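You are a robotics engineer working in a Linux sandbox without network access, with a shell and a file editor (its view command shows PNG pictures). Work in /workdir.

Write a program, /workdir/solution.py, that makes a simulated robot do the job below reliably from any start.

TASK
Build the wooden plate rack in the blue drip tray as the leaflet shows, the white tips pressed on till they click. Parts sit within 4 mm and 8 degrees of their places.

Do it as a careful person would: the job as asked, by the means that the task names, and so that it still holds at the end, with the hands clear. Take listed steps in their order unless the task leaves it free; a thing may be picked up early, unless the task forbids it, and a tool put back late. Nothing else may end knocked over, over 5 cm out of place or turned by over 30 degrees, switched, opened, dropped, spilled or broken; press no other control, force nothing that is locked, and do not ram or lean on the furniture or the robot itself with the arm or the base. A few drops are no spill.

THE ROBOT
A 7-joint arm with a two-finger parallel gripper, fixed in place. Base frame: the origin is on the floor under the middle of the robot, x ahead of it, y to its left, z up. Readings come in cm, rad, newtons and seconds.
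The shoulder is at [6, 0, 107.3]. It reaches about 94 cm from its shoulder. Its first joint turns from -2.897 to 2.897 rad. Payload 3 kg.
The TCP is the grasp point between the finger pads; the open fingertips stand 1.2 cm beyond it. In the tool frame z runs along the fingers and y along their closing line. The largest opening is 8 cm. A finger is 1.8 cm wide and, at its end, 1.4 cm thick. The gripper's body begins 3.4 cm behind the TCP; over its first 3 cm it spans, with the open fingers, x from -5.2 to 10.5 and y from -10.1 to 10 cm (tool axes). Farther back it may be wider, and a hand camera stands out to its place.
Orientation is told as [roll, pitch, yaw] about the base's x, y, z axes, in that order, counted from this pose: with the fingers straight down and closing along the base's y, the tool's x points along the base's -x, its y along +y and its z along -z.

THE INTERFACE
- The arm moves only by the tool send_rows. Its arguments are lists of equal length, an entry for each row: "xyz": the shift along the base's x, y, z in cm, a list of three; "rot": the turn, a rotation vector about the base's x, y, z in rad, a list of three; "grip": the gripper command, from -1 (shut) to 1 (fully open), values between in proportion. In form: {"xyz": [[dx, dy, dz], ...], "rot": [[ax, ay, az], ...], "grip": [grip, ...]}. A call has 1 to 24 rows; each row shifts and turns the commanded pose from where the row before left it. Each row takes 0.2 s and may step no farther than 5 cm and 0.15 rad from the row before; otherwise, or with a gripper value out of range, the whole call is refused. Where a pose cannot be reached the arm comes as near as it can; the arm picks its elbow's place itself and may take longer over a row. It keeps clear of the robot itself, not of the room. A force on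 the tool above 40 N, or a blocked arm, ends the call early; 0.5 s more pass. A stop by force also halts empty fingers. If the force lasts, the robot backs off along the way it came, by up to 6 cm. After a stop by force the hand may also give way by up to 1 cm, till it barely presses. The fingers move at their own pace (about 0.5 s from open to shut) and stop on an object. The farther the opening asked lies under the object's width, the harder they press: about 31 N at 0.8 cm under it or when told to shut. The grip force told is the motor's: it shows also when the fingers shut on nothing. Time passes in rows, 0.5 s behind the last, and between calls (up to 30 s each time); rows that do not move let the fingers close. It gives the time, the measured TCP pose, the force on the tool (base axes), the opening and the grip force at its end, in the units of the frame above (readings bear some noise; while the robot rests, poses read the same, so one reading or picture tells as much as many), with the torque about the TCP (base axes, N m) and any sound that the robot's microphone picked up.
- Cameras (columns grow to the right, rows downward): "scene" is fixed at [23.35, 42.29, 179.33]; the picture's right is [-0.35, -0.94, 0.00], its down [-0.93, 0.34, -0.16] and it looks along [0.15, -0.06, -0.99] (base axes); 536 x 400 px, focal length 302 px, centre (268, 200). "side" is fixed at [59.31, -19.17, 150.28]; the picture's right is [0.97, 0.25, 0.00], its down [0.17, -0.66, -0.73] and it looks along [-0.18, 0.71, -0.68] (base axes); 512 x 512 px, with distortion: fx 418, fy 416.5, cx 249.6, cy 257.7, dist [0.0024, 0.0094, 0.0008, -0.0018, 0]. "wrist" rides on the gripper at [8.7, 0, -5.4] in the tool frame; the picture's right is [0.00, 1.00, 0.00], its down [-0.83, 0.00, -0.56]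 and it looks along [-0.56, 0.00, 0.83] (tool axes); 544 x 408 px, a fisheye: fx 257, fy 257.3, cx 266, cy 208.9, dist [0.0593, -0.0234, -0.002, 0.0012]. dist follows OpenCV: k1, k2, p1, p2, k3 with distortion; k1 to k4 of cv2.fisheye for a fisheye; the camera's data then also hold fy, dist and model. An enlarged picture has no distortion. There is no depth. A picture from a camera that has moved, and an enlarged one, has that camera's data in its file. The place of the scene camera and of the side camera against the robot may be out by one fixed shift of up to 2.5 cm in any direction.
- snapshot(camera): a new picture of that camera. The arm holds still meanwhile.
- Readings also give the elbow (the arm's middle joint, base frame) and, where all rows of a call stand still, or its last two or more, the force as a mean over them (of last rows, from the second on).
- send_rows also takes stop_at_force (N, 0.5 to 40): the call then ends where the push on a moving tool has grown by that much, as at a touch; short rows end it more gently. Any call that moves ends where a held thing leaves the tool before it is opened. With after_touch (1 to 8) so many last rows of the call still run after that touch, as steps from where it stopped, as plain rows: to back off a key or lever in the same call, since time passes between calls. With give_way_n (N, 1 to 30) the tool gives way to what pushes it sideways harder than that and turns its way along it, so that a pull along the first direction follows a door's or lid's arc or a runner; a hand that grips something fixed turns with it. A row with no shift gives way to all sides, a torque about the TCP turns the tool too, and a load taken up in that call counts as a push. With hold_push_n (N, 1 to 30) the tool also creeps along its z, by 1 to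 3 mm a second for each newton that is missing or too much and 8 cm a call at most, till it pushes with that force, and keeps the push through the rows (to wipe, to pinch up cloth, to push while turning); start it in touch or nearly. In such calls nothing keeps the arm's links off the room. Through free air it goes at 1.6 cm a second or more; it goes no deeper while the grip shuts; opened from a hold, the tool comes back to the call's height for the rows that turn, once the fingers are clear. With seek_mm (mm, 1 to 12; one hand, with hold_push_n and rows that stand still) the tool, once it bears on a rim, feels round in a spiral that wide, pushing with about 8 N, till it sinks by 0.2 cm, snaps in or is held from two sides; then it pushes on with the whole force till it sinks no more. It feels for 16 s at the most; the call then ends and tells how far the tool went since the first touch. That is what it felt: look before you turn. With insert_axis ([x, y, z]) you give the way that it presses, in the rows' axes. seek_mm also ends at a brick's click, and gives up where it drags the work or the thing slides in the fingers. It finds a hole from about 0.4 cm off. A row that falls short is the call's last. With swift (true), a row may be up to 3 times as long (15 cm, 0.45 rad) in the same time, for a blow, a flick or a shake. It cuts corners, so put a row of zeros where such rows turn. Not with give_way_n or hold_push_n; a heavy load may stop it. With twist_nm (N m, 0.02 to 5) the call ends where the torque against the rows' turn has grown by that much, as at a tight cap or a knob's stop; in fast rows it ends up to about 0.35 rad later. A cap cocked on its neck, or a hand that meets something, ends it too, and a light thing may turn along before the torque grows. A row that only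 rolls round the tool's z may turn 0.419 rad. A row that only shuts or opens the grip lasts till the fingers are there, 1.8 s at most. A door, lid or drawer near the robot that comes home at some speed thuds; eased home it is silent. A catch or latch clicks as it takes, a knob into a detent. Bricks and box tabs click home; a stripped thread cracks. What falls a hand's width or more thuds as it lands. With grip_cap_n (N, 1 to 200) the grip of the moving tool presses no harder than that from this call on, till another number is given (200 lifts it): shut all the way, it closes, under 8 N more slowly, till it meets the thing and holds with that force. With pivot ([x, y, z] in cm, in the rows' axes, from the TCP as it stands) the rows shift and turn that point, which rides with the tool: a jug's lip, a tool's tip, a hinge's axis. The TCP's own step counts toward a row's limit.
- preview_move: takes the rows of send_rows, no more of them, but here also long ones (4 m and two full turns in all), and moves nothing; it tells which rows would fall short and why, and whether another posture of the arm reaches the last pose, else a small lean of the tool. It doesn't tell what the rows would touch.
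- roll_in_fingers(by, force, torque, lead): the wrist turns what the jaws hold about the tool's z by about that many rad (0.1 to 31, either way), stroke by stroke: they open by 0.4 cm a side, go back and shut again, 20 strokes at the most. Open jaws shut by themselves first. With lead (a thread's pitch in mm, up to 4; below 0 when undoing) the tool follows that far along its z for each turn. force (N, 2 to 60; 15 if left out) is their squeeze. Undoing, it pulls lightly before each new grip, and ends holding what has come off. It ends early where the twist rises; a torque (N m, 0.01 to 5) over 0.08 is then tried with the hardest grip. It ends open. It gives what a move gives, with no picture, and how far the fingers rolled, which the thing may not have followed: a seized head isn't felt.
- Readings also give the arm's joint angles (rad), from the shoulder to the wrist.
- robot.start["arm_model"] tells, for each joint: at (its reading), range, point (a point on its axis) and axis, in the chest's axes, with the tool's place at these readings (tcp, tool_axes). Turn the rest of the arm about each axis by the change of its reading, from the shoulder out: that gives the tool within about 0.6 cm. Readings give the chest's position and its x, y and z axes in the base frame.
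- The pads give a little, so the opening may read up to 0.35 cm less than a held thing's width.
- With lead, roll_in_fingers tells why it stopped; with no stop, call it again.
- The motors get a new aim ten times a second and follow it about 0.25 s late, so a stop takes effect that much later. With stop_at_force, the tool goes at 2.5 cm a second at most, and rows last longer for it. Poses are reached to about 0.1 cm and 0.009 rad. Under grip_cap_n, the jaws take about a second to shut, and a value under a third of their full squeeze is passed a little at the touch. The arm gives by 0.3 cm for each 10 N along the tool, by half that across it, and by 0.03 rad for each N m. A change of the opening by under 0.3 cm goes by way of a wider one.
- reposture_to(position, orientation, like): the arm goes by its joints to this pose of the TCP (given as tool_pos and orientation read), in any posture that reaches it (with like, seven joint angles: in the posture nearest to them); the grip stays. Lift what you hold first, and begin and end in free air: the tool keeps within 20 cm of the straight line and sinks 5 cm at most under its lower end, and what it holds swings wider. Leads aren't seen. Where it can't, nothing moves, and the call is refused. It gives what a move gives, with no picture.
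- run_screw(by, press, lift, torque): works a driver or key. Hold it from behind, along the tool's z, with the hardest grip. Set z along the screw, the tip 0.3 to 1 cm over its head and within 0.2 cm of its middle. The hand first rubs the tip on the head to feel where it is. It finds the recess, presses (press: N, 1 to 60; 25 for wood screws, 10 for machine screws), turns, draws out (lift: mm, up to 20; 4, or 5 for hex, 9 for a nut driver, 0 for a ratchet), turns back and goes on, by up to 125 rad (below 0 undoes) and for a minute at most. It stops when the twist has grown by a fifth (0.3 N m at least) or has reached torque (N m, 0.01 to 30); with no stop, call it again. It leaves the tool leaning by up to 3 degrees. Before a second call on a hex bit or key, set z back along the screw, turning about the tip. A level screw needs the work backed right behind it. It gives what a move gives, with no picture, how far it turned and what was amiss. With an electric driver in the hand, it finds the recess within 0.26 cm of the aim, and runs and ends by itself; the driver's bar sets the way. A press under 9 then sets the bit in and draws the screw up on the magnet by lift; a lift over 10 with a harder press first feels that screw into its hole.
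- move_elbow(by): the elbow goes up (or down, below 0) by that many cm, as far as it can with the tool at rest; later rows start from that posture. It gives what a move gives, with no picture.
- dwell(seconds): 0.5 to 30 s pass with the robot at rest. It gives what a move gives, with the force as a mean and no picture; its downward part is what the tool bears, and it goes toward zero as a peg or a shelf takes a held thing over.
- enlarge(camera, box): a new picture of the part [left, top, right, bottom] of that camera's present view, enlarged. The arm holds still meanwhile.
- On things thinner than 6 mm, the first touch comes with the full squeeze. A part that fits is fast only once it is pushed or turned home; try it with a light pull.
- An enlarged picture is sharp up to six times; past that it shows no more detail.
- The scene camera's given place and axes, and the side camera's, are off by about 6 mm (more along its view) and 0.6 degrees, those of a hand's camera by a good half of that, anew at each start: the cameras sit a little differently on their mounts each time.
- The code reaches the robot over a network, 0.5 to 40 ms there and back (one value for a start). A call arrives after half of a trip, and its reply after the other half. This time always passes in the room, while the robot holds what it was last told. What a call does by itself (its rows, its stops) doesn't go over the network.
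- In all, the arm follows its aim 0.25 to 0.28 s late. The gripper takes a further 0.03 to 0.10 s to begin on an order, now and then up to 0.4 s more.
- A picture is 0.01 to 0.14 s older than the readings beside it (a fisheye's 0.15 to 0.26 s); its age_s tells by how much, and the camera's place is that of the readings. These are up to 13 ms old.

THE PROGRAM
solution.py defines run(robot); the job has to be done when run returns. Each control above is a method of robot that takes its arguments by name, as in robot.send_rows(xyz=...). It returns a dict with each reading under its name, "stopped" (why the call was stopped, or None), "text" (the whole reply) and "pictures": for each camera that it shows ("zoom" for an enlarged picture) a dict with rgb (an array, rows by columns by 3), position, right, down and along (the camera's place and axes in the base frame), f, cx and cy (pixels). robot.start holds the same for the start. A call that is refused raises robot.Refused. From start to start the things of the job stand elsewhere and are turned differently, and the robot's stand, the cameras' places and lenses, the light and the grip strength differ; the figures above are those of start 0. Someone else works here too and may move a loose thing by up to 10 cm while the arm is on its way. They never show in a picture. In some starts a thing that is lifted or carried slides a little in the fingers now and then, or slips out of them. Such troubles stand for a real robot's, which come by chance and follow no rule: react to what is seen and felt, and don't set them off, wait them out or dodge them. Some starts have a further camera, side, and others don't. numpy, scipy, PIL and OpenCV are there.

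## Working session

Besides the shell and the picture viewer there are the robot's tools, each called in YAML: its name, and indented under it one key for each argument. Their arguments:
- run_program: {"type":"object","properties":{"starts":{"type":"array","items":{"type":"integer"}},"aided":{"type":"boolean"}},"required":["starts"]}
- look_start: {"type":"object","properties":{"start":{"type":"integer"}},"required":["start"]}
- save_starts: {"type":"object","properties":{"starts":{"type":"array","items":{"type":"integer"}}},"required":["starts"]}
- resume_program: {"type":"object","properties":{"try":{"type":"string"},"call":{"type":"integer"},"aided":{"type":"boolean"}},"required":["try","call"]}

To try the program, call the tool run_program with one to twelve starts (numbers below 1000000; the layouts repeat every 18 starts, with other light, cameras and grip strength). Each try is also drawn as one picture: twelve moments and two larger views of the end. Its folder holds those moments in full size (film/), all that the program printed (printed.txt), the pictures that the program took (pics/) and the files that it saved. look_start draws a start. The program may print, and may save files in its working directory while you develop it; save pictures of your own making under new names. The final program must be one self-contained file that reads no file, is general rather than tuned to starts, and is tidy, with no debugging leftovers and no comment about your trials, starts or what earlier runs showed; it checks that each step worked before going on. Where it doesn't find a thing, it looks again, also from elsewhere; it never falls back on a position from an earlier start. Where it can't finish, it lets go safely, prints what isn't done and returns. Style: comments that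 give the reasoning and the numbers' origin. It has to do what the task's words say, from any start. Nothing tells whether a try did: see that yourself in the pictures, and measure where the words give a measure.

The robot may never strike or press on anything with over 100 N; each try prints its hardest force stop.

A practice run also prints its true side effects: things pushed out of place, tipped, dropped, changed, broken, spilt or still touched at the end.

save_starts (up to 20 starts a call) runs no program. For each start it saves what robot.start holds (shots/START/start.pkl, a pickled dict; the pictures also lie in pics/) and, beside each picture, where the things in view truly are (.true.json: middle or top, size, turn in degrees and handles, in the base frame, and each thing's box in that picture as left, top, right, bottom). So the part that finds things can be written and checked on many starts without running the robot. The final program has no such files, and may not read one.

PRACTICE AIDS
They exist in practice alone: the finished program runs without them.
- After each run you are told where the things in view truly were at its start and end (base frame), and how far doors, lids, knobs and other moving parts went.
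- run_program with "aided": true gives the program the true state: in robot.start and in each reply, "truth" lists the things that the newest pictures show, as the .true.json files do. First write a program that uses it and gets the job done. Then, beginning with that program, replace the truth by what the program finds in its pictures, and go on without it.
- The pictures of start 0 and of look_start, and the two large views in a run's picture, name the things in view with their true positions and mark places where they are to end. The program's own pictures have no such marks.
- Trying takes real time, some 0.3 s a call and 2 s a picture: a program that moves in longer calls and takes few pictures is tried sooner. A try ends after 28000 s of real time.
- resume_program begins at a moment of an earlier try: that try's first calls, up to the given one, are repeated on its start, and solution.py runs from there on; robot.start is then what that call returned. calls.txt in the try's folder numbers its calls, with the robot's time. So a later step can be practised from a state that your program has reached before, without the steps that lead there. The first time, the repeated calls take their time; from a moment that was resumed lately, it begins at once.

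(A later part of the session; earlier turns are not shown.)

run_program:
  starts: [72,73,74,75,77,79]

```text
start 72: the program ran to its end; ended at 1495 s after 744 calls; force stops 0; side effects: none; picture: runs/022_start72/film.png
truly, at the start (base frame, cm): blue drip tray middle [51.6, 58.1, 74.8], turned -45.0 degrees; rack foot middle [28.5, 62.3, 76.0], turned -52.0 degrees; rack rail middle [40.3, 42.9, 75.0], turned -45.0 degrees; pale dowel middle [11.4, 67.1, 78.8], turned -61.0 degrees; pale dowel middle [13.9, 62.7, 78.8], turned -61.0 degrees; pale dowel middle [15.8, 69.5, 78.8], turned -61.0 degrees; pale dowel middle [18.2, 65.1, 78.8], turned -61.0 degrees; pale dowel middle [20.2, 71.9, 78.8], turned -61.0 degrees; dark peg middle [22.6, 67.6, 80.5], turned -61.0 degrees; rack foot middle [66.6, 45.9, 76.0], turned -38.0 degrees; rack rail middle [41.0, 48.5, 75.0], turned -43.0 degrees; pale dowel middle [61.8, 24.2, 78.8], turned -14.0 degrees; pale dowel middle [66.6, 23.0, 78.8], turned -14.0 degrees; pale dowel middle [63.0, 29.0, 78.8], turned -14.0 degrees; pale dowel middle [67.8, 27.9, 78.8], turned -14.0 degrees; pale dowel middle [64.2, 33.9, 78.8], turned -14.0 degrees
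truly, at the end (base frame, cm): blue drip tray middle [49.9, 56.3, 74.8], turned -45.0 degrees; rack foot middle [58.8, 47.5, 76.4], turned -45.0 degrees; rack rail middle [55.2, 61.5, 77.8], turned -44.0 degrees; pale dowel middle [47.0, 59.7, 81.3], turned -45.0 degrees; pale dowel middle [52.0, 64.7, 81.3], turned -74.0 degrees; pale dowel middle [48.7, 67.8, 81.3], turned 32.0 degrees; pale dowel middle [50.2, 56.6, 81.3], turned -179.0 degrees; pale dowel middle [55.2, 61.5, 81.3], turned -89.0 degrees; dark peg middle [36.4, 60.4, 80.8], turned -75.0 degrees; rack foot middle [41.0, 65.0, 76.4], turned -45.0 degrees; rack rail middle [50.2, 56.6, 77.8], turned -45.0 degrees; pale dowel middle [58.4, 58.4, 81.3], turned 30.0 degrees; pale dowel middle [53.4, 53.4, 81.3], turned 46.0 degrees; pale dowel middle [56.6, 50.2, 81.3], turned 0.0 degrees; pale dowel middle [43.8, 62.9, 81.3], turned 141.0 degrees; pale dowel middle [61.6, 55.2, 81.3], turned -104.0 degrees
Trouble: the foot has slipped out of the fingers.
Trouble: the rail has slipped out of the fingers.
Trouble: the dowel has slipped out of the fingers.
Trouble: the dowel has slipped out of the fingers.
Trouble: the dowel has slipped out of the fingers.
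Trouble: the tip does not show as the right tip.
The lost tip is not to be seen.
Trouble: no tip is left in sight.
The lost tip is not to be seen.
Trouble: no tip is left in sight.
The lost tip is not to be seen.
Trouble: no tip is left in sight.
The lost tip is not to be seen.
Trouble: no tip is left in sight.
The lost tip is not to be seen.
Trouble: no tip is left in sight.
missing ['right peg', 'right tip', 'cup']
done 17 real 2239 cpu 269

start 73: the program ran to its end; ended at 1183 s after 577 calls; force stops 0; side effects: none; picture: runs/022_start73/film.png
truly, at the start (base frame, cm): blue drip tray middle [46.1, 55.4, 74.8], turned -49.0 degrees; rack foot middle [32.5, 71.9, 76.0], turned 134.0 degrees; rack rail middle [19.8, 49.7, 75.0], turned 136.0 degrees; pale dowel middle [10.8, 75.0, 78.8], turned -58.0 degrees; pale dowel middle [13.5, 70.8, 78.8], turned -58.0 degrees; pale dowel middle [15.1, 77.7, 78.8], turned -58.0 degrees; pale dowel middle [17.7, 73.5, 78.8], turned -58.0 degrees; pale dowel middle [19.3, 80.4, 78.8], turned -58.0 degrees; dark peg middle [22.0, 76.2, 80.5], turned -58.0 degrees; rack foot middle [68.5, 40.3, 76.0], turned -38.0 degrees; rack rail middle [29.3, 48.6, 75.0], turned -41.0 degrees; pale dowel middle [47.7, 27.8, 78.8], turned -46.0 degrees; pale dowel middle [51.2, 24.2, 78.8], turned -46.0 degrees; pale dowel middle [51.3, 31.3, 78.8], turned -46.0 degrees; pale dowel middle [54.8, 27.7, 78.8], turned -46.0 degrees; pale dowel middle [54.9, 34.8, 78.8], turned -46.0 degrees
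truly, at the end (base frame, cm): blue drip tray middle [46.1, 55.4, 74.8], turned -49.0 degrees; rack foot middle [38.0, 65.0, 76.4], turned -49.0 degrees; rack rail middle [51.9, 60.6, 77.8], turned 131.0 degrees; pale dowel middle [46.6, 56.0, 81.3], turned -49.0 degrees; pale dowel middle [48.9, 64.0, 81.3], turned -23.0 degrees; pale dowel middle [43.6, 59.4, 81.3], turned -109.0 degrees; pale dowel middle [45.9, 67.4, 81.3], turned -169.0 degrees; pale dowel middle [40.7, 62.8, 81.3], turned -64.0 degrees; dark peg middle [33.1, 60.8, 80.8], turned -64.0 degrees; rack foot middle [54.4, 46.1, 76.4], turned -49.0 degrees; rack rail middle [46.6, 56.0, 77.8], turned -49.0 degrees; pale dowel middle [54.8, 57.2, 81.3], turned 11.0 degrees; pale dowel middle [52.5, 49.2, 81.3], turned -33.0 degrees; pale dowel middle [51.8, 60.6, 81.3], turned -110.0 degrees; pale dowel middle [49.5, 52.6, 81.3], turned 176.0 degrees; pale dowel middle [57.7, 53.8, 81.3], turned -109.0 degrees
Trouble: the foot has slipped out of the fingers.
Trouble: the rail has slipped out of the fingers.
Trouble: the dowel has slipped out of the fingers.
Trouble: the dowel has slipped out of the fingers.
solution.py:1655: UserWarning: Gimbal lock detected. Setting third angle to zero since it is not possible to uniquely determine all angles.
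  grip, hand = self.approach(part, goal)
missing []
done 19 real 1899 cpu 241

start 74: the program ran to its end; ended at 1209 s after 573 calls; force stops 0; side effects: none; picture: runs/022_start74/film.png
truly, at the start (base frame, cm): blue drip tray middle [51.6, 52.5, 74.8], turned -41.0 degrees; rack foot middle [29.8, 60.9, 76.0], turned -47.0 degrees; rack rail middle [32.4, 39.6, 75.0], turned 134.0 degrees; pale dowel middle [22.7, 70.6, 78.8], turned -33.0 degrees; pale dowel middle [26.9, 67.9, 78.8], turned -33.0 degrees; pale dowel middle [25.4, 74.8, 78.8], turned -33.0 degrees; pale dowel middle [29.6, 72.1, 78.8], turned -33.0 degrees; pale dowel middle [28.1, 79.0, 78.8], turned -33.0 degrees; dark peg middle [32.3, 76.3, 80.5], turned -33.0 degrees; rack foot middle [63.1, 36.9, 76.0], turned -44.0 degrees; rack rail middle [44.1, 36.5, 75.0], turned -45.0 degrees; pale dowel middle [61.7, 26.6, 78.8], turned -81.0 degrees; pale dowel middle [62.5, 21.7, 78.8], turned -81.0 degrees; pale dowel middle [66.7, 27.4, 78.8], turned -81.0 degrees; pale dowel middle [67.4, 22.5, 78.8], turned -81.0 degrees; pale dowel middle [71.6, 28.2, 78.8], turned -81.0 degrees
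truly, at the end (base frame, cm): blue drip tray middle [51.6, 52.5, 74.8], turned -41.0 degrees; rack foot middle [42.4, 60.8, 76.4], turned -41.0 degrees; rack rail middle [56.6, 58.1, 77.8], turned -42.0 degrees; pale dowel middle [53.3, 61.0, 81.3], turned -87.0 degrees; pale dowel middle [50.0, 64.1, 81.3], turned -73.0 degrees; pale dowel middle [52.0, 52.9, 81.3], turned -101.0 degrees; pale dowel middle [29.7, 71.8, 78.9], turned -18.0 degrees; pale dowel middle [48.6, 55.9, 81.3], turned -72.0 degrees; dark peg middle [56.6, 39.3, 80.8], turned -71.0 degrees; rack foot middle [61.0, 44.2, 76.4], turned -42.0 degrees; rack rail middle [52.0, 52.9, 77.8], turned 138.0 degrees; pale dowel middle [56.6, 58.1, 81.3], turned -101.0 degrees; pale dowel middle [60.0, 55.0, 81.3], turned -87.0 degrees; pale dowel middle [58.7, 46.9, 81.3], turned -131.0 degrees; pale dowel middle [55.4, 49.9, 81.3], turned 123.0 degrees; pale dowel middle [63.3, 52.0, 81.3], turned -132.0 degrees
Trouble: the foot has slipped out of the fingers.
Trouble: the rail has slipped out of the fingers.
Trouble: the dowel has slipped out of the fingers.
The lost dowel is not to be seen.
Trouble: there is no way to take the dowel.
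Trouble: there is no way to take the dowel.
Trouble: there is no way to take the dowel.
Trouble: there is no way to take the dowel.
Trouble: there is no way to take the dowel.
Trouble: there is no way to take the dowel.
missing ['dowel 5 of the front rail']
done 19 real 1941 cpu 293

start 75: the program ran to its end; ended at 2539 s after 1188 calls; force stops 0; side effects: none; picture: runs/022_start75/film.png
truly, at the start (base frame, cm): blue drip tray middle [53.4, 47.0, 74.8], turned -44.0 degrees; rack foot middle [38.6, 71.5, 76.0], turned -165.0 degrees; rack rail middle [35.8, 33.7, 75.0], turned -39.0 degrees; pale dowel middle [23.7, 57.4, 78.8], turned -29.0 degrees; pale dowel middle [28.1, 55.0, 78.8], turned -29.0 degrees; pale dowel middle [26.1, 61.7, 78.8], turned -29.0 degrees; pale dowel middle [30.5, 59.3, 78.8], turned -29.0 degrees; pale dowel middle [28.6, 66.1, 78.8], turned -29.0 degrees; dark peg middle [32.9, 63.7, 80.5], turned -29.0 degrees; rack foot middle [58.0, 24.6, 76.0], turned -52.0 degrees; rack rail middle [43.0, 36.8, 75.0], turned -44.0 degrees; pale dowel middle [59.9, 12.8, 78.8], turned -42.0 degrees; pale dowel middle [63.6, 9.4, 78.8], turned -42.0 degrees; pale dowel middle [63.2, 16.5, 78.8], turned -42.0 degrees; pale dowel middle [66.9, 13.1, 78.8], turned -42.0 degrees; pale dowel middle [66.5, 20.2, 78.8], turned -42.0 degrees
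truly, at the end (base frame, cm): blue drip tray middle [53.4, 47.0, 74.8], turned -44.0 degrees; rack foot middle [44.4, 55.8, 76.4], turned -44.0 degrees; rack rail middle [58.5, 52.3, 77.8], turned -45.0 degrees; pale dowel middle [55.3, 55.5, 81.3], turned -30.0 degrees; pale dowel middle [52.1, 58.6, 81.3], turned -75.0 degrees; pale dowel middle [26.1, 61.4, 78.9], turned -30.0 degrees; pale dowel middle [58.5, 52.3, 81.3], turned 120.0 degrees; pale dowel middle [26.1, 64.9, 77.1], turned 142.0 degrees; dark peg middle [32.7, 64.3, 80.5], turned -41.0 degrees; rack foot middle [62.2, 38.2, 76.4], turned -44.0 degrees; rack rail middle [53.7, 47.4, 77.8], turned -45.0 degrees; pale dowel middle [59.8, 13.2, 78.9], turned -27.0 degrees; pale dowel middle [64.9, 46.0, 81.3], turned -30.0 degrees; pale dowel middle [62.8, 16.4, 78.9], turned -26.0 degrees; pale dowel middle [66.9, 13.1, 78.8], turned -42.0 degrees; pale dowel middle [61.7, 49.2, 81.3], turned -134.0 degrees
Trouble: the foot has slipped out of the fingers.
Trouble: the rail has slipped out of the fingers.
Trouble: the rail has slipped out of the fingers.
Trouble: the dowel has slipped out of the fingers.
Trouble: the dowel is not in its hole.
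The lost dowel is not to be seen.
Trouble: the dowel has slipped out of the fingers.
The lost dowel is not to be seen.
Trouble: the dowel has slipped out of the fingers.
The lost dowel is not to be seen.
The lost dowel is not to be seen.
The lost dowel is not to be seen.
Trouble: the dowel is not in its hole.
The lost dowel is not to be seen.
Trouble: the dowel is not in its hole.
The lost dowel is not to be seen.
Trouble: the fingers did not close on the dowel.
Trouble: the fingers did not close on the dowel.
Trouble: the fingers did not close on the dowel.
Trouble: the fingers did not close on the dowel.
Trouble: the stand is not to be seen.
Trouble: the stand is not to be seen.
Trouble: the stand is not to be seen.
Trouble: the stand is not to be seen.
Trouble: the stand is not to be seen.
Trouble: the stand is not to be seen.
Trouble: the stand is not to be seen.
Trouble: the stand is not to be seen.
Trouble: the stand is not to be seen.
Trouble: the stand is not to be seen.
Trouble: the stand is not to be seen.
Trouble: the stand is not to be seen.
Trouble: the stand is not to be seen.
Trouble: the stand is not to be seen.
Trouble: the stand is not to be seen.
Trouble: the stand is not to be seen.
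Trouble: the stand is not to be seen.
Trouble: the stand is not to be seen.
Trouble: the stand is not to be seen.
Trouble: the stand is not to be seen.
Trouble: the stand is not to be seen.
Trouble: the stand is not to be seen.
Trouble: the stand is not to be seen.
Trouble: the stand is not to be seen.
Trouble: the peg is no longer where it was.
Trouble: the fingers did not close on the peg.
Trouble: the stand is not to be seen.
Trouble: the stand is not to be seen.
Trouble: the stand is not to be seen.
Trouble: the stand is not to be seen.
missing ['dowel 1 of the front rail', 'dowel 2 of the front rail', 'dowel 3 of the front rail', 'dowel 5 of the front rail', 'left peg', 'right peg', 'left tip', 'right tip', 'cup']
done 14 real 3470 cpu 612

start 77: the program ran to its end; ended at 415 s after 140 calls; force stops 0; side effects: none; picture: runs/022_start77/film.png
truly, at the start (base frame, cm): blue drip tray middle [49.1, 51.3, 74.8], turned -45.0 degrees; rack foot middle [29.1, 62.8, 76.0], turned -48.0 degrees; rack rail middle [32.3, 40.0, 75.0], turned -50.0 degrees; pale dowel middle [15.6, 64.3, 78.8], turned -46.0 degrees; pale dowel middle [19.0, 60.7, 78.8], turned -46.0 degrees; pale dowel middle [19.2, 67.8, 78.8], turned -46.0 degrees; pale dowel middle [22.7, 64.2, 78.8], turned -46.0 degrees; pale dowel middle [22.8, 71.3, 78.8], turned -46.0 degrees; dark peg middle [26.3, 67.6, 80.5], turned -46.0 degrees; rack foot middle [64.3, 31.7, 76.0], turned -45.0 degrees; rack rail middle [37.1, 42.8, 75.0], turned -43.0 degrees; pale dowel middle [62.0, 17.9, 78.8], turned -35.0 degrees; pale dowel middle [66.1, 15.1, 78.8], turned -35.0 degrees; pale dowel middle [64.9, 22.0, 78.8], turned -35.0 degrees; pale dowel middle [69.0, 19.1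, 78.8], turned -35.0 degrees; pale dowel middle [67.7, 26.1, 78.8], turned -35.0 degrees
truly, at the end (base frame, cm): blue drip tray middle [49.1, 51.3, 74.8], turned -45.0 degrees; rack foot middle [57.9, 42.5, 76.4], turned -45.0 degrees; rack rail middle [49.5, 51.7, 77.8], turned -45.0 degrees; pale dowel middle [15.6, 64.3, 78.8], turned -46.0 degrees; pale dowel middle [19.0, 60.7, 78.8], turned -46.0 degrees; pale dowel middle [19.2, 67.8, 78.8], turned -46.0 degrees; pale dowel middle [22.7, 64.2, 78.8], turned -46.0 degrees; pale dowel middle [22.8, 71.3, 78.8], turned -46.0 degrees; dark peg middle [26.3, 67.6, 80.5], turned -46.0 degrees; rack foot middle [40.3, 60.1, 76.4], turned -45.0 degrees; rack rail middle [35.6, 47.0, 75.0], turned -43.0 degrees; pale dowel middle [62.0, 17.9, 78.8], turned -35.0 degrees; pale dowel middle [66.1, 15.1, 78.8], turned -35.0 degrees; pale dowel middle [64.9, 22.0, 78.8], turned -35.0 degrees; pale dowel middle [69.0, 19.1, 78.8], turned -35.0 degrees; pale dowel middle [67.7, 26.1, 78.8], turned -35.0 degrees
Trouble: the rail has slipped out of the fingers.
Trouble: the rail is no longer where it was.
Trouble: there is no way to take the rail.
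Trouble: there is no way to take the rail.
Trouble: there is no way to take the rail.
Trouble: there is no way to take the rail.
Trouble: there is no way to take the rail.
Trouble: there is no way to take the rail.
Trouble: there is no way to take the rail.
missing ['back rail', 'dowel 1 of the back rail', 'dowel 2 of the back rail', 'dowel 3 of the back rail', 'dowel 4 of the back rail', 'dowel 5 of the back rail', 'dowel 1 of the front rail', 'dowel 2 of the front rail', 'dowel 3 of the front rail', 'dowel 4 of the front rail', 'dowel 5 of the front rail', 'left peg', 'right peg', 'left tip', 'right tip', 'cup']
done 3 real 752 cpu 194

start 79: the program ran to its end; ended at 1407 s after 604 calls; force stops 0; side effects: none; picture: runs/022_start79/film.png
truly, at the start (base frame, cm): blue drip tray middle [70.8, 10.8, 74.8], turned -95.0 degrees; rack foot middle [73.1, 31.3, 76.0], turned -90.0 degrees; rack rail middle [50.2, 15.9, 75.0], turned -92.0 degrees; pale dowel middle [58.2, 45.3, 78.8], turned -110.0 degrees; pale dowel middle [56.5, 40.6, 78.8], turned -110.0 degrees; pale dowel middle [62.9, 43.6, 78.8], turned -110.0 degrees; pale dowel middle [61.2, 38.9, 78.8], turned -110.0 degrees; pale dowel middle [67.6, 41.9, 78.8], turned -110.0 degrees; dark peg middle [65.9, 37.2, 80.5], turned -110.0 degrees; rack foot middle [57.1, -26.1, 76.0], turned -93.0 degrees; rack rail middle [55.4, 13.8, 75.0], turned -93.0 degrees; pale dowel middle [50.1, -14.8, 78.8], turned -96.0 degrees; pale dowel middle [49.5, -19.7, 78.8], turned -96.0 degrees; pale dowel middle [55.0, -15.3, 78.8], turned -96.0 degrees; pale dowel middle [54.5, -20.3, 78.8], turned -96.0 degrees; pale dowel middle [60.0, -15.8, 78.8], turned -96.0 degrees
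truly, at the end (base frame, cm): blue drip tray middle [70.9, 10.8, 74.8], turned -95.0 degrees; rack foot middle [72.0, 23.3, 76.4], turned -94.0 degrees; rack rail middle [78.5, 10.3, 77.8], turned -95.0 degrees; pale dowel middle [71.4, 10.7, 81.3], turned -155.0 degrees; pale dowel middle [71.1, 6.2, 81.3], turned -105.0 degrees; pale dowel middle [78.9, 14.8, 81.3], turned -155.0 degrees; pale dowel middle [79.2, 19.3, 81.3], turned 130.0 degrees; pale dowel middle [78.5, 10.3, 81.3], turned -125.0 degrees; dark peg middle [64.4, 31.3, 76.6], turned 156.0 degrees; rack foot middle [69.9, -1.7, 76.4], turned -94.0 degrees; rack rail middle [71.4, 10.7, 77.8], turned -95.0 degrees; pale dowel middle [78.1, 5.8, 81.3], turned -35.0 degrees; pale dowel middle [70.7, 1.7, 81.3], turned -79.0 degrees; pale dowel middle [55.2, -15.6, 78.9], turned -141.0 degrees; pale dowel middle [71.7, 15.2, 81.3], turned 130.0 degrees; pale dowel middle [77.7, 1.3, 81.3], turned -155.0 degrees
Trouble: the rail has slipped out of the fingers.
Trouble: the rail has slipped out of the fingers.
Trouble: the dowel has slipped out of the fingers.
Trouble: the dowel has slipped out of the fingers.
Trouble: there is no way to take the dowel.
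Trouble: there is no way to take the dowel.
Trouble: the dowel is not where it lay.
The lost dowel is not to be seen.
Trouble: no dowel is left in sight.
The lost dowel is not to be seen.
Trouble: no dowel is left in sight.
The lost dowel is not to be seen.
Trouble: no dowel is left in sight.
Trouble: the peg has slipped out of the fingers.
Trouble: there is no way to take the peg.
Trouble: there is no way to take the peg.
Trouble: there is no way to take the peg.
Trouble: there is no way to take the peg.
Trouble: there is no way to take the peg.
Trouble: there is no way to take the peg.
missing ['dowel 5 of the front rail', 'right peg', 'left tip', 'right tip', 'cup']
done 15 real 2111 cpu 384
```

```bash
cd /workdir; for s in 72 73 74 75 77 79; do echo "=== $s"; grep -E "DROP|recovered|TROUBLE|stroke|spot|GIVENUP|stopped" runs/022_start$s/notes.txt | grep -v "stand is not" | cut -c1-130 | head -40; done
```

```text
=== 72
 56 DROP foot 4 0.00
 57 TROUBLE the foot has slipped out of the fingers
 72 recovered foot 0 [28.65 62.29 75.18] [0.000 0.000 1.00]
105 DROP rail 2 0.00
106 TROUBLE the rail has slipped out of the fingers
122 recovered rail 0 [40.96 48.40 74.98] [0.000 0.000 1.00]
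230 DROP dowel 2 0.02
231 TROUBLE the dowel has slipped out of the fingers
247 recovered dowel 0 [20.16 72.01 78.83] [0.000 0.000 1.00]
297 DROP dowel 2 0.01
298 TROUBLE the dowel has slipped out of the fingers
313 recovered dowel 0 [15.85 69.57 78.83] [0.000 0.000 1.00]
446 DROP dowel 4 0.01
447 TROUBLE the dowel has slipped out of the fingers
463 recovered dowel 0 [67.76 27.85 78.83] [0.000 0.000 1.00]
579 TROUBLE the tip does not show as the right tip
609 TROUBLE no tip is left in sight
639 TROUBLE no tip is left in sight
669 TROUBLE no tip is left in sight
699 TROUBLE no tip is left in sight
729 TROUBLE no tip is left in sight
=== 73
 56 DROP foot 3 0.00
 57 TROUBLE the foot has slipped out of the fingers
 73 recovered foot 0 [68.76 40.58 75.19] [0.000 0.000 1.00]
128 DROP rail 4 0.01
129 TROUBLE the rail has slipped out of the fingers
144 recovered rail 0 [19.90 49.90 74.99] [0.000 0.000 1.00]
219 DROP dowel 2 0.02
220 TROUBLE the dowel has slipped out of the fingers
236 recovered dowel 0 [51.32 31.32 78.84] [0.000 0.000 1.00]
267 DROP dowel 4 0.00
268 TROUBLE the dowel has slipped out of the fingers
283 recovered dowel 1 [10.89 68.95 76.41] [0.000 0.88 0.47]
283 spot dowel (24.82 22.32 23.57 26.32)
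=== 74
 34 DROP foot 3 0.00
 35 TROUBLE the foot has slipped out of the fingers
 50 recovered foot 0 [30.03 61.15 75.22] [0.000 0.000 1.00]
106 DROP rail 3 0.00
107 TROUBLE the rail has slipped out of the fingers
122 recovered rail 0 [44.01 36.35 75.02] [0.000 0.000 1.00]
337 DROP dowel 4 0.01
338 TROUBLE the dowel has slipped out of the fingers
423 recovered dowel 1 [24.14 77.17 74.51] [0.000 1.00 0.000]
445 TROUBLE there is no way to take the dowel
446 TROUBLE there is no way to take the dowel
447 TROUBLE there is no way to take the dowel
448 TROUBLE there is no way to take the dowel
449 TROUBLE there is no way to take the dowel
450 TROUBLE there is no way to take the dowel
450 GIVENUP dowel 5 of the front rail
=== 75
 34 DROP foot 3 0.02
 35 TROUBLE the foot has slipped out of the fingers
 51 recovered foot 0 [37.45 71.24 75.21] [0.000 0.000 1.00]
104 DROP rail 4 0.00
105 TROUBLE the rail has slipped out of the fingers
120 recovered rail 0 [42.84 36.80 75.01] [0.000 0.000 1.00]
153 DROP rail 4 0.00
154 TROUBLE the rail has slipped out of the fingers
169 recovered rail 0 [35.77 33.71 75.01] [0.000 0.000 1.00]
240 DROP dowel 4 0.00
241 TROUBLE the dowel has slipped out of the fingers
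256 recovered dowel 1 [26.04 64.83 77.11] [0.000 1.00 0.003]
281 TROUBLE the dowel is not in its hole
364 recovered dowel 0 [23.57 57.53 78.86] [0.000 0.000 1.00]
395 DROP dowel 2 0.00
396 TROUBLE the dowel has slipped out of the fingers
435 DROP dowel 3 0.01
436 TROUBLE the dowel has slipped out of the fingers
547 recovered dowel 0 [26.02 61.76 78.86] [0.000 0.000 1.00]
610 TROUBLE the dowel is not in its hole
632 recovered dowel 0 [23.62 57.51 78.86] [0.000 0.000 1.00]
695 TROUBLE the dowel is not in its hole
754 recovered dowel 1 [31.85 65.66 77.20] [-0.000 1.00 0.000]
765 TROUBLE the fingers did not close on the dowel
788 recovered dowel 0 [23.61 57.51 78.86] [0.000 0.000 1.00]
799 TROUBLE the fingers did not close on the dowel
809 TROUBLE the fingers did not close on the dowel
821 TROUBLE the fingers did not close on the dowel
821 GIVENUP dowel 1 of the front rail
881 GIVENUP dowel 2 of the front rail
947 GIVENUP dowel 3 of the front rail
1013 GIVENUP dowel 4 of the front rail
1079 GIVENUP dowel 5 of the front rail
1084 TROUBLE the peg is no longer where it was
1095 TROUBLE the fingers did not close on the peg
=== 77
 34 DROP foot 4 0.70
 79 DROP rail 2 0.00
 80 TROUBLE the rail has slipped out of the fingers
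 96 recovered rail 0 [37.39 42.97 75.00] [0.000 0.000 1.00]
102 TROUBLE the rail is no longer where it was
105 TROUBLE there is no way to take the rail
127 TROUBLE there is no way to take the rail
128 TROUBLE there is no way to take the rail
129 TROUBLE there is no way to take the rail
130 TROUBLE there is no way to take the rail
131 TROUBLE there is no way to take the rail
132 TROUBLE there is no way to take the rail
=== 79
 76 DROP rail 4 0.00
 77 TROUBLE the rail has slipped out of the fingers
 93 recovered rail 1 [57.41 13.52 75.04] [0.000 1.00 0.000]
 98 stroke -0.08
114 recovered rail 0 [56.20 13.62 74.94] [0.000 0.000 1.00]
144 DROP rail 4 0.00
145 TROUBLE the rail has slipped out of the fingers
161 recovered rail 0 [50.68 16.11 74.94] [0.000 0.000 1.00]
256 DROP dowel 4 0.01
257 TROUBLE the dowel has slipped out of the fingers
280 recovered dowel 1 [56.13 43.56 74.05] [0.000 1.00 -0.030]
330 DROP dowel 2 0.00
331 TROUBLE the dowel has slipped out of the fingers
354 recovered dowel 0 [56.46 40.50 78.79] [0.000 0.000 1.00]
444 TROUBLE there is no way to take the dowel
445 TROUBLE there is no way to take the dowel
446 spot dowel (26.37 23.87 26.21 27.87)
448 TROUBLE the dowel is not where it lay
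479 TROUBLE no dowel is left in sight
510 TROUBLE no dowel is left in sight
541 TROUBLE no dowel is left in sight
541 GIVENUP dowel 5 of the front rail
550 DROP peg 3 0.02
551 TROUBLE the peg has slipped out of the fingers
566 recovered peg 1 [64.43 31.72 77.13] [-0.000 -1.00 -0.000]
585 TROUBLE there is no way to take the peg
586 TROUBLE there is no way to take the peg
587 TROUBLE there is no way to take the peg
588 TROUBLE there is no way to take the peg
589 TROUBLE there is no way to take the peg
590 TROUBLE there is no way to take the peg
```

```bash
cd /workdir && ls && wc -l src/*.py dbg.py slip.py && ls runs | tail -20
```

```text
ba0.py
base.py
d1.py
dbg.py
drop.py
e1.py
e2.py
e3.py
e_.py
ed.py
g1.py
g2.py
g3.py
g4.py
g5.py
lab.py
m0.npy
mont.py
names.py
old
ov.py
p1.py
p2.py
p3.py
pics
q.py
runs
shots
slip.py
solution.py
src
st.py
start0
t1.py
t10.py
t11.py
t12.py
t13.py
t14.py
t15.py
t16.py
t17.py
t18.py
t19.py
t2.py
t20.py
t21.py
t3.py
t4.py
t5.py
t6.py
t7.py
t8.py
t9.py
x1.py
x2.py
   113 src/a_head.py
   270 src/b_shapes.py
   117 src/c_arm.py
   143 src/d_view.py
   189 src/e_fit.py
   159 src/f_find.py
   169 src/g_plan.py
   344 src/h_eyes.py
   371 src/i_hands.py
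   358 src/j_job.py
    45 dbg.py
    28 slip.py
  2306 total
019_start39
019_start46
019_start48
019_start49
019_start50
019_start51
019_start52
019_start53
019_start60
019_start61
019_start63
020_start1
021_start1
021_start17
022_start72
022_start73
022_start74
022_start75
022_start77
022_start79
```

```bash
cd /workdir && cat src/a_head.py src/b_shapes.py src/c_arm.py
```

```text
"""Builds the wooden plate rack in its drip tray, in the leaflet's order.

  1 tray   2 feet between the tray's ribs, pins away from the ring   3 rails onto the pins
  4 five dowels into the back rail   5 five into the front rail   6 dark pegs into the feet
  7 white tips onto the pegs   8 cutlery cup into the ring

The fits leave about 1 mm, but the hand camera may sit 4 mm off on its mount. So the program
first calibrates that camera on the parts, and then measures each part, its seat in the fingers
and its place by fitting edge models to enlarged pictures. Lengths are in cm, angles in rad.
"""
import contextlib
import functools
import itertools

import cv2
import numpy as np
from scipy.ndimage import gaussian_filter1d
from scipy.spatial.transform import Rotation

UP = np.array([0.0, 0.0, 1.0])


class Trouble(Exception):
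    """A step did not work; the caller looks again and retries, or gives up."""


class GivenUp(Exception):
    """A step has failed in all its tries."""


class Cramped(Trouble):
    """The hand has no room, or no reach, for a step."""


class Lost(Trouble):
    """A part has left the fingers, or is not where it should be."""

    def __init__(self, part, how):
        super().__init__(f"the {part.kind} {how}")
        self.part = part


# ---------------------------------------------------------------------------------------------
# Poses

def rot(vector):
    return Rotation.from_rotvec(vector).as_matrix()


def rotvec(matrix):
    return Rotation.from_matrix(matrix).as_rotvec()


def wrap(angle):
    return (angle + np.pi) % (2 * np.pi) - np.pi


def unit(v):
    return v / np.maximum(np.linalg.norm(v, axis=-1, keepdims=True), 1e-9)


class Pose:
    """A place p and the axes R (as columns) of a frame."""

    def __init__(self, p=(0, 0, 0), R=None):
        self.p = np.array(p, float)
        self.R = np.eye(3) if R is None else np.array(R, float)

    def __call__(self, points):
        return np.asarray(points, float) @ self.R.T + self.p

    def __mul__(self, other):
        R = self.R @ other.R
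        return Pose(self(other.p), 1.5 * R - 0.5 * R @ R.T @ R)  # keeps rounding from growing

    def local(self, points):
        return (np.asarray(points, float) - self.p) @ self.R

    def inv(self):
        return Pose(-self.p @ self.R, self.R.T)

    def shifted(self, by):
        return Pose(self.p + by, self.R)

    def raised(self, by):
        return self.shifted(UP * by)

    def nudged(self, step):
        """Shifted by step[:3] and turned about its origin by step[3:], both in its own axes."""
        return self * Pose(step[:3], rot(step[3:]))

    @property
    def yaw(self):
        return np.arctan2(self.R[1, 0], self.R[0, 0])


def flat(x, y, z, yaw=0.0):
    return Pose((x, y, z), rot(UP * yaw))


FINGERS_DOWN = np.diag([-1.0, 1.0, -1.0])  # the tool's axes at orientation [0, 0, 0]


def hand_pose(p, yaw, tilt=0.0, roll=0.0):
    """The tool at p. It tilts about its closing line; a tilt over 0 lifts the camera's side."""
    return Pose(p, Rotation.from_euler("xyz", [roll, tilt, yaw]).as_matrix() @ FINGERS_DOWN)


def hand_angles(pose):
    """The yaw, tilt and roll of hand_pose."""
    return Rotation.from_matrix(pose.R @ FINGERS_DOWN).as_euler("xyz")[::-1]


# ---------------------------------------------------------------------------------------------
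# The parts' shapes, measured in calibrated close-ups. Each frame has its origin under the
# middle of the upright part; the tray's y points away from its ring.

TRAY_FLOOR, TRAY_WALL = 0.4, 1.6
RING_Y, RING_R, RING_TOP = -5.8, 3.3, 1.2
FOOT_X, FOOT_H, PIN_H = 12.5, 2.4, 1.6
FOOT_HOLE_Y, FRONT_PIN_Y, BACK_PIN_Y = -6.5, 0.5, 7.5
RAIL_H = 2.0
DOWEL_XS = (-9.0, -4.5, 0.0, 4.5, 9.0)
DOWEL_H, PEG_H, SPIGOT_H, TIP_H, CUP_H = 8.5, 11.8, 0.9, 1.87, 9.0
RAIL_HOLE, FOOT_HOLE = 1.72, 1.9  # the holes' depths
STAND_H, STAND_FLOOR = 2.7, 0.6
STAND_HOLES = [(x, y) for y in (-5.0, 0.0, 5.0) for x in (-2.5, 2.5)]
LEAFLET_LEAN = np.radians(32)

# Where in each kind of thing a rod can stand.
HOLES = {
    "stand": [(x, y, STAND_FLOOR) for x, y in STAND_HOLES],
    "rail": [(x, 0, RAIL_H - RAIL_HOLE) for x in DOWEL_XS],
    "foot": [(0, FOOT_HOLE_Y, FOOT_H - FOOT_HOLE)],
}
SHOULDER = (0, 0, PEG_H - SPIGOT_H)  # where a tip sits on a peg


def box(x0, x1, y0, y1, z0, z1):
    """A solid: its middle, its half sizes, and whether it is round about z."""
    low, high = np.array([x0, y0, z0], float), np.array([x1, y1, z1], float)
    return (low + high) / 2, np.abs(high - low) / 2, False


def rod(x, y, r, z0, z1):
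    return box(x - r, x + r, y - r, y + r, z0, z1)[:2] + (True,)


SOLIDS = {
    "tray": [box(-15.3, 15.3, -10.3, 10.3, 0, TRAY_FLOOR)]
    + [box(s * 15.0, s * 15.3, -10.3, 10.3, 0, TRAY_WALL) for s in (-1, 1)]
    + [box(-15.3, 15.3, s * 10.0, s * 10.3, 0, TRAY_WALL) for s in (-1, 1)]
    + [box(s * x, s * (x + 0.35), -8, 8, 0, 0.8) for s in (-1, 1) for x in (11.05, 13.6)],
    "ring": [rod(0, 0, RING_R, TRAY_FLOOR, RING_TOP)],
    "foot": [box(-1, 1, -9.85, 9.85, 0, FOOT_H)]
    + [rod(0, y, 0.4, FOOT_H, FOOT_H + PIN_H) for y in (FRONT_PIN_Y, BACK_PIN_Y)],
    "rail": [box(-14.3, 14.3, -1.1, 1.1, 0, RAIL_H)],
    "dowel": [rod(0, 0, 0.49, 0, DOWEL_H)],
    "peg": [rod(0, 0, 0.49, 0, PEG_H - SPIGOT_H), rod(0, 0, 0.34, PEG_H - SPIGOT_H, PEG_H)],
    "tip": [rod(0, 0, 0.8, 0, 1.45)],  # and a cone on that
    "cup": [rod(0, 0, 2.8, 0, CUP_H)],
    "stand": [box(-4.2, 4.2, -6.8, 6.8, 0, STAND_H)],
    "leaflet": [box(-21.3, 21.3, 0, 0.3, 0, 30.5)],
}

# Circles that show besides the solids' outlines: (x, y, z, radius). A bore begins 0.13 inside
# a face, where its countersink ends. Those with z under 0.5 show from below, the others from above.
CIRCLES = {
    "rail": [(x, 0, RAIL_H - 0.13, 0.515) for x in DOWEL_XS]
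    + [(x, 0, z, 0.445) for x in (-FOOT_X, FOOT_X) for z in (RAIL_H - 0.13, 0.13)],
    "foot": [(0, FOOT_HOLE_Y, FOOT_H - 0.13, 0.52)],
    "stand": [(x, y, STAND_H, 0.655) for x, y in STAND_HOLES],
    "cup": [(0, 0, CUP_H, 2.8), (0, 0, CUP_H, 2.49)],
    "ring": [(0, 0, RING_TOP, RING_R), (0, 0, RING_TOP, 2.97)],
    "tip": [(0, 0, TIP_H, 0.49)],
    "dowel": [(0, 0, DOWEL_H, 0.37)],
    "peg": [(0, 0, PEG_H, 0.24)],
}


def hand_solids(opening):
    """The gripper in the tool frame, from the data sheet and from side views of it."""
    w = opening / 2
    fingers = [b for s in (-1, 1) for b in (
        box(-0.9, 0.9, s * w, s * (w + 1.4), -0.7, 1.2),
        box(-1.0, 1.0, s * (w + 0.4), s * (w + 2.1), -1.6, -0.7),
        box(-1.1, 1.1, s * (w + 0.4), s * (w + 2.7), -3.4, -1.6))]
    body = [box(-2.2, 2.2, -10.2, 10.2, -6, -3.4), box(-3.2, 3.2, -10.4, 10.4, -11, -6),
            box(-5.3, -2.2, -4.5, 4.5, -8.5, -4.3),   # the box on its back
            box(7.9, 11.5, -1.5, 1.5, -8.5, -4.7),    # the camera
            box(3.2, 8.5, -0.7, 0.7, -10, -6.5),      # and its bracket
            box(-5, 5, -5, 5, -27, -11)]              # the wrist
    return fingers, body


def line_edge(a, b, gap=0.5):
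    """Points along an edge, with its direction at each."""
    a, b = np.array(a, float), np.array(b, float)
    n = max(int(np.linalg.norm(b - a) / gap), 8)
    share = (np.arange(n) + 1.0) / (n + 1)
    return a + share[:, None] * (b - a), np.tile(unit(b - a), (n, 1))


def arc_edge(x, y, z, r, middle=0.0, span=np.pi):
    n = int(np.clip(8 * span * np.sqrt(r / 0.5), 12, 48))
    a = middle + span * (2 * (np.arange(n) + 0.5) / n - 1)
    return (np.stack([x + r * np.cos(a), y + r * np.sin(a), z + 0 * a], 1),
            np.stack([-np.sin(a), np.cos(a), 0 * a], 1))


def box_edges(middle, half, eye):
    """The edges of the faces that are turned to the eye."""
    edges = []
    for i in range(3):
        j, k = (i + 1) % 3, (i + 2) % 3
        for sj, sk in itertools.product((-1, 1), repeat=2):
            if sj * (eye - middle)[j] > half[j] or sk * (eye - middle)[k] > half[k]:
                at, along = middle.copy(), np.eye(3)[i] * half[i]
                at[j] += sj * half[j]
                at[k] += sk * half[k]
                edges.append(line_edge(at - along, at + along))
    return edges


def rod_edges(middle, half, eye, chamfer):
    """A rod's outline: two flanks and an arc at each end. chamfer is (bottom, top)."""
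    (x, y, z), r = middle, half[0]
    ends = (z - half[2] + chamfer[0], z + half[2] - chamfer[1])
    toward = np.arctan2(eye[1] - y, eye[0] - x)
    spread = np.arccos(min(r / max(np.hypot(eye[0] - x, eye[1] - y), 1e-6), 1.0))
    edges = [line_edge(*[(x + r * np.cos(a), y + r * np.sin(a), e) for e in ends], gap=0.25)
             for a in (toward - spread, toward + spread) if spread > 0]
    for end, sign, cut in zip(ends, (-1, 1), chamfer):
        faces_eye = sign * (eye[2] - end) > 0
        side = (toward + np.pi, np.pi - spread) if faces_eye else (toward, spread)
        # Seen flatter than 45 degrees, the chamfer's inner rim makes the outline.
        grazing = abs(eye[2] - end) < np.hypot(eye[0] - x, eye[1] - y)
        if grazing:
            edges.append(arc_edge(x, y, end + sign * cut, r - cut, side[0], side[1] * 0.6))
        elif side[1] > 0:
            edges.append(arc_edge(x, y, end, r, side[0], side[1] * 0.9))
    return edges


def tray_edges(eye):
    """The tray's outline: the rounded rim of a far wall, the rounded foot of a near one."""
    edges = []
    for turn, reach, run in ((0, 15.31, 9.3), (1, 10.3, 14.3), (2, 15.31, 9.3), (3, 10.3, 14.3)):
        R = rot(UP * turn * np.pi / 2)
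        out, z = (reach, 1.47) if eye @ R[:, 0] < reach else (reach - 0.17, 0.18)
        edges.append(line_edge(R @ (out, -run, z), R @ (out, run, z)))
    return edges


RODS, BARS = ("dowel", "peg"), ("foot", "rail")
ROUND = (*RODS, "tip", "cup", "ring")
CHAMFERS = {"dowel": (0.19, 0.15), "peg": (0.19, 0.1), "foot": (0.0, 0.12), "tip": (0.08, 0.0), "cup": (0.2, 0.0)}


@functools.lru_cache(None)
def surface(kind):
    """Points on the kind's solids, near enough together that no finger passes between them."""
    gap, points = 0.7 if kind == "leaflet" else 0.4, []
    for middle, half, is_round in SOLIDS[kind]:
        grid = np.stack(np.meshgrid(*[np.linspace(-1, 1, int(2 * h / gap) + 2) for h in half]), -1).reshape(-1, 3)
        grid = grid[np.abs(grid).max(1) == 1]
        if is_round:
            grid[:, :2] = unit(grid[:, :2]) * np.abs(grid[:, :2]).max(1, keepdims=True)
        points.append(middle + half * grid[grid[:, 2] > -1])
    return np.vstack(points)


def distance_to(points, solid):
    """How far the nearest of the points is from a box; below 0 inside it."""
    if not len(points):
        return np.inf
    x, y, z = (np.abs(points - solid[0]) - solid[1]).T
    outside = np.sqrt(np.maximum(x, 0) ** 2 + np.maximum(y, 0) ** 2 + np.maximum(z, 0) ** 2)
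    return (outside + np.minimum(np.maximum(np.maximum(x, y), z), 0)).min()


def corners_of(solids):
    signs = np.array(list(itertools.product((-1, 1), repeat=3)))
    return np.vstack([middle + signs * half for middle, half, _ in solids])


@functools.lru_cache(None)
def rolled(kind, quarters):
    """The pose of a part that has rolled over by so many quarter turns, in a level frame under its middle."""
    middle, half, _ = SOLIDS[kind][0]
    turn = rot(np.eye(3)[half[:2].argmax()] * quarters * np.pi / 2)
    return Pose(UP * np.abs(turn @ half)[2], turn) * Pose(-middle)


def quarters_of(kind, pose):
    """By how many quarter turns a part at this pose has rolled over: 0 if it is upright."""
    if kind not in BARS:
        return int(pose.R[2, 2] < 0.8)
    return max(range(4), key=lambda quarters: pose.R[2] @ rolled(kind, quarters).R[2])


class Thing:
    """A part or an obstacle, with the pose at which it was last seen."""

    def __init__(self, kind, pose, home=None):
        self.kind, self.pose, self.solids = kind, pose, SOLIDS[kind]
        corners = corners_of(self.solids)
        self.middle = (corners.min(0) + corners.max(0)) / 2
        self.size = np.linalg.norm(corners - self.middle, axis=1).max()
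        self.home, self.riders = None, []  # what it stands in or on, and what stands in or on it
        self.settle_on(home)

    @property
    def quarters(self):
        return quarters_of(self.kind, self.pose)

    @property
    def centre(self):
        return self.pose(self.solids[0][0])

    def settle_on(self, home):
        if self.home:
            self.home.riders.remove(self)
        self.home = home
        if home:
            home.riders.append(self)

    def family(self):
        return [self] + [t for rider in self.riders for t in rider.family()]

    def move_to(self, pose):
        change = pose * self.pose.inv()
        for thing in self.family():
            thing.pose = change * thing.pose

    def points(self):
        return self.pose(surface(self.kind))

    def edges(self, eye):
        """Points and directions, in the thing's frame, of the edges that show from eye."""
        if self.kind == "tray":
            edges = tray_edges(eye)
        elif self.kind == "leaflet":
            edges = [line_edge((-21.3, 0, 0), (21.3, 0, 0))] + [line_edge((x, 0, 0), (x, 0, 15)) for x in (-21.3, 21.3)]
        else:
            edges = [arc_edge(*c) for c in CIRCLES.get(self.kind, []) if (eye[2] > c[2]) == (c[2] > 0.5)]
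            bottom, top = CHAMFERS.get(self.kind, (0, 0))
            for k, (middle, half, is_round) in enumerate(self.solids):
                # Pins and spigots rise from the first solid without a chamfer.
                edges += (rod_edges(middle, half, eye, (bottom * (k == 0), top)) if is_round
                          else box_edges(middle, half, eye))
        return np.vstack([e[0] for e in edges]), np.vstack([e[1] for e in edges])

    def corners(self):
        return self.pose(corners_of(self.solids))

    def gone_from(self, pose):
        """How far its corners are from where they were at that pose."""
        return np.linalg.norm(self.corners() - pose(corners_of(self.solids)), axis=1).max()

    def may_hide(self, eye, points):
        """A quick test with a ball round the thing."""
        way = unit(points - eye)
        to_middle = self.pose(self.middle) - eye
        return (np.linalg.norm(np.cross(way, to_middle), axis=1) < self.size + 0.1).any()


def blocked(eye, points, solid, margin):
    """Which of the sight lines from eye to points pass through a solid grown by margin."""
    middle, half, is_round = solid
    start, way, half = eye - middle, (points - eye).T, half + margin
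    way = np.where(np.abs(way) < 1e-9, 1e-9, way)
    enter, leave = 0.0, 1.0
    if is_round:
        a, b = way[0] ** 2 + way[1] ** 2, start[:2] @ way[:2]
        root = np.sqrt(np.maximum(b * b - a * (start[:2] @ start[:2] - half[0] ** 2), 0))
        enter, leave = np.maximum((-b - root) / a, 0), np.minimum((-b + root) / a, 1)
    for i in (2,) if is_round else (0, 1, 2):
        t0, t1 = (-half[i] - start[i]) / way[i], (half[i] - start[i]) / way[i]
        enter, leave = np.maximum(enter, np.minimum(t0, t1)), np.minimum(leave, np.maximum(t0, t1))
    return enter < leave


# ---------------------------------------------------------------------------------------------
# The arm

class Arm:
    """Absolute moves on top of the robot's relative rows."""

    def __init__(self, robot):
        self.robot = robot
        self.held = self.seat = None  # the part in the fingers, and its pose in the tool frame
        self.sounds = ""
        self.read(robot.start)
        self.opening = self.width
        model = robot.start["arm_model"]
        points = np.array(model["point"], float)
        self.shoulder = points[0] + robot.start["chest position"]
        self.span = np.linalg.norm(points[3] - points[1]) + np.linalg.norm(points[5] - points[3])
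        wrist = (points[5] - model["tcp"]) @ np.array(model["tool_axes"]).T
        self.wrist_back, self.wrist_aside = -wrist[2], np.hypot(wrist[0], wrist[1])
        low, high = model["range"][6]  # the last joint reads (bearing from the shoulder - yaw)
        self.yaw_range = (-high, -low)

    def read(self, reply):
        self.reply = reply
        roll, tilt, yaw = reply["orientation"]
        self.pose = hand_pose(reply["tool_pos"], yaw, tilt, roll)
        self.width = reply["width"]
        self.sounds += str(reply.get("heard", ""))
        self.hold(self.held, self.seat)
        return reply

    def hold(self, part, seat=None):
        self.held, self.seat = part, seat
        if part:
            part.move_to(self.pose * seat)

    def bearing(self, p):
        return np.arctan2(p[1] - self.shoulder[1], p[0] - self.shoulder[0])

    def radius(self, p):
        return np.hypot(*(p - self.shoulder)[:2])

    def outward(self, p):
        return unit((p - self.shoulder) * (1, 1, 0))

    def twist(self, pose):
        """The hand's yaw against its bearing, counted within the last joint's range."""
        middle = np.mean(self.yaw_range)
        return middle + wrap(hand_angles(pose)[0] - self.bearing(pose.p) - middle)

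    def slack(self, pose):
        """How far the arm is from full stretch at this pose; below 0 it is out of reach."""
        q = pose.p - self.wrist_back * pose.R[:, 2] - self.shoulder
        along = q @ pose.R[:, 2]
        across = np.sqrt(max(q @ q - along ** 2, 0))
        return self.span - np.hypot(along, across - self.wrist_aside)

    def can_twist(self, pose, margin):
        return self.yaw_range[0] + margin <= self.twist(pose) <= self.yaw_range[1] - margin

    def send(self, rows, **options):
        """Runs rows of (shift, turn), 24 to a call. True unless the robot stopped early."""
        grip = float(np.clip(self.opening / 4 - 1, -1, 1))
        for first in range(0, len(rows), 24):
            batch = rows[first:first + 24]
            self.read(self.robot.send_rows(xyz=[[float(v) for v in r[0]] for r in batch],
                                           rot=[[float(v) for v in r[1]] for r in batch],
                                           grip=[grip] * len(batch), **options))
            if self.held and self.width < 0.4:  # the thinnest thing held, a pin, reads 0.7
                part, self.held = self.held, None
                raise Lost(part, "has slipped out of the fingers")
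            if self.reply["stopped"]:
                return False
        return True

    def route(self, a, b, step=3.5):
        """Poses from a to b on a straight line; the yaw goes the way that the last joint allows."""
        angles = [hand_angles(a), hand_angles(b)]
        bearing = self.bearing(a.p)
        angles[0][0] = bearing + self.twist(a)
        angles[1][0] = bearing + wrap(self.bearing(b.p) - bearing) + self.twist(b)
        turn = angles[1] - angles[0]
        n = int(max(np.ceil(np.linalg.norm(b.p - a.p) / step), np.ceil(np.abs(turn).sum() / 0.145), 1))
        return [hand_pose(a.p + (b.p - a.p) * k / n, *(angles[0] + turn * k / n)) for k in range(1, n + 1)]

    def detour(self, start, end, is_clear):
        """Stops from start to end: straight, or nearer the shoulder if reach or is_clear demand it."""
        for inset in (0, 6, 12, 20):
            inner = [p.shifted(-inset * self.outward(p.p)) for p in (start, end) if inset]
            stops = [start, *inner, end]
            way = [p for a, b in zip(stops, stops[1:]) for p in self.route(a, b)]
            if all(self.slack(p) > 0.3 and is_clear(p) for p in way[:-1]):
                break
        return stops

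    def move(self, *goals, step=3.5, rest=0, **options):
        """Goes through the goals, then rests for so many rows."""
        poses = [self.pose]
        for goal in goals:
            poses += self.route(poses[-1], goal, step)
        rows = [(b.p - a.p, rotvec(b.R @ a.R.T)) for a, b in zip(poses, poses[1:])]
        return self.send(rows + [(np.zeros(3), np.zeros(3))] * rest, **options)

    def trim(self, goal, within=0.04):
        """Takes out what the joints' friction leaves of a move (about 0.1 cm and 0.01 rad)."""
        for _ in range(2):
            miss, turn = goal.p - self.pose.p, rotvec(goal.R @ self.pose.R.T)
            if np.linalg.norm(miss[:2]) <= within and abs(miss[2]) <= 0.15 and np.linalg.norm(turn) <= 0.008:
                break
            if not self.move(goal, rest=1):
                return False
        return True

    def grip(self, opening):
        self.opening = opening
        return self.send([(np.zeros(3), np.zeros(3))] * 2)
```

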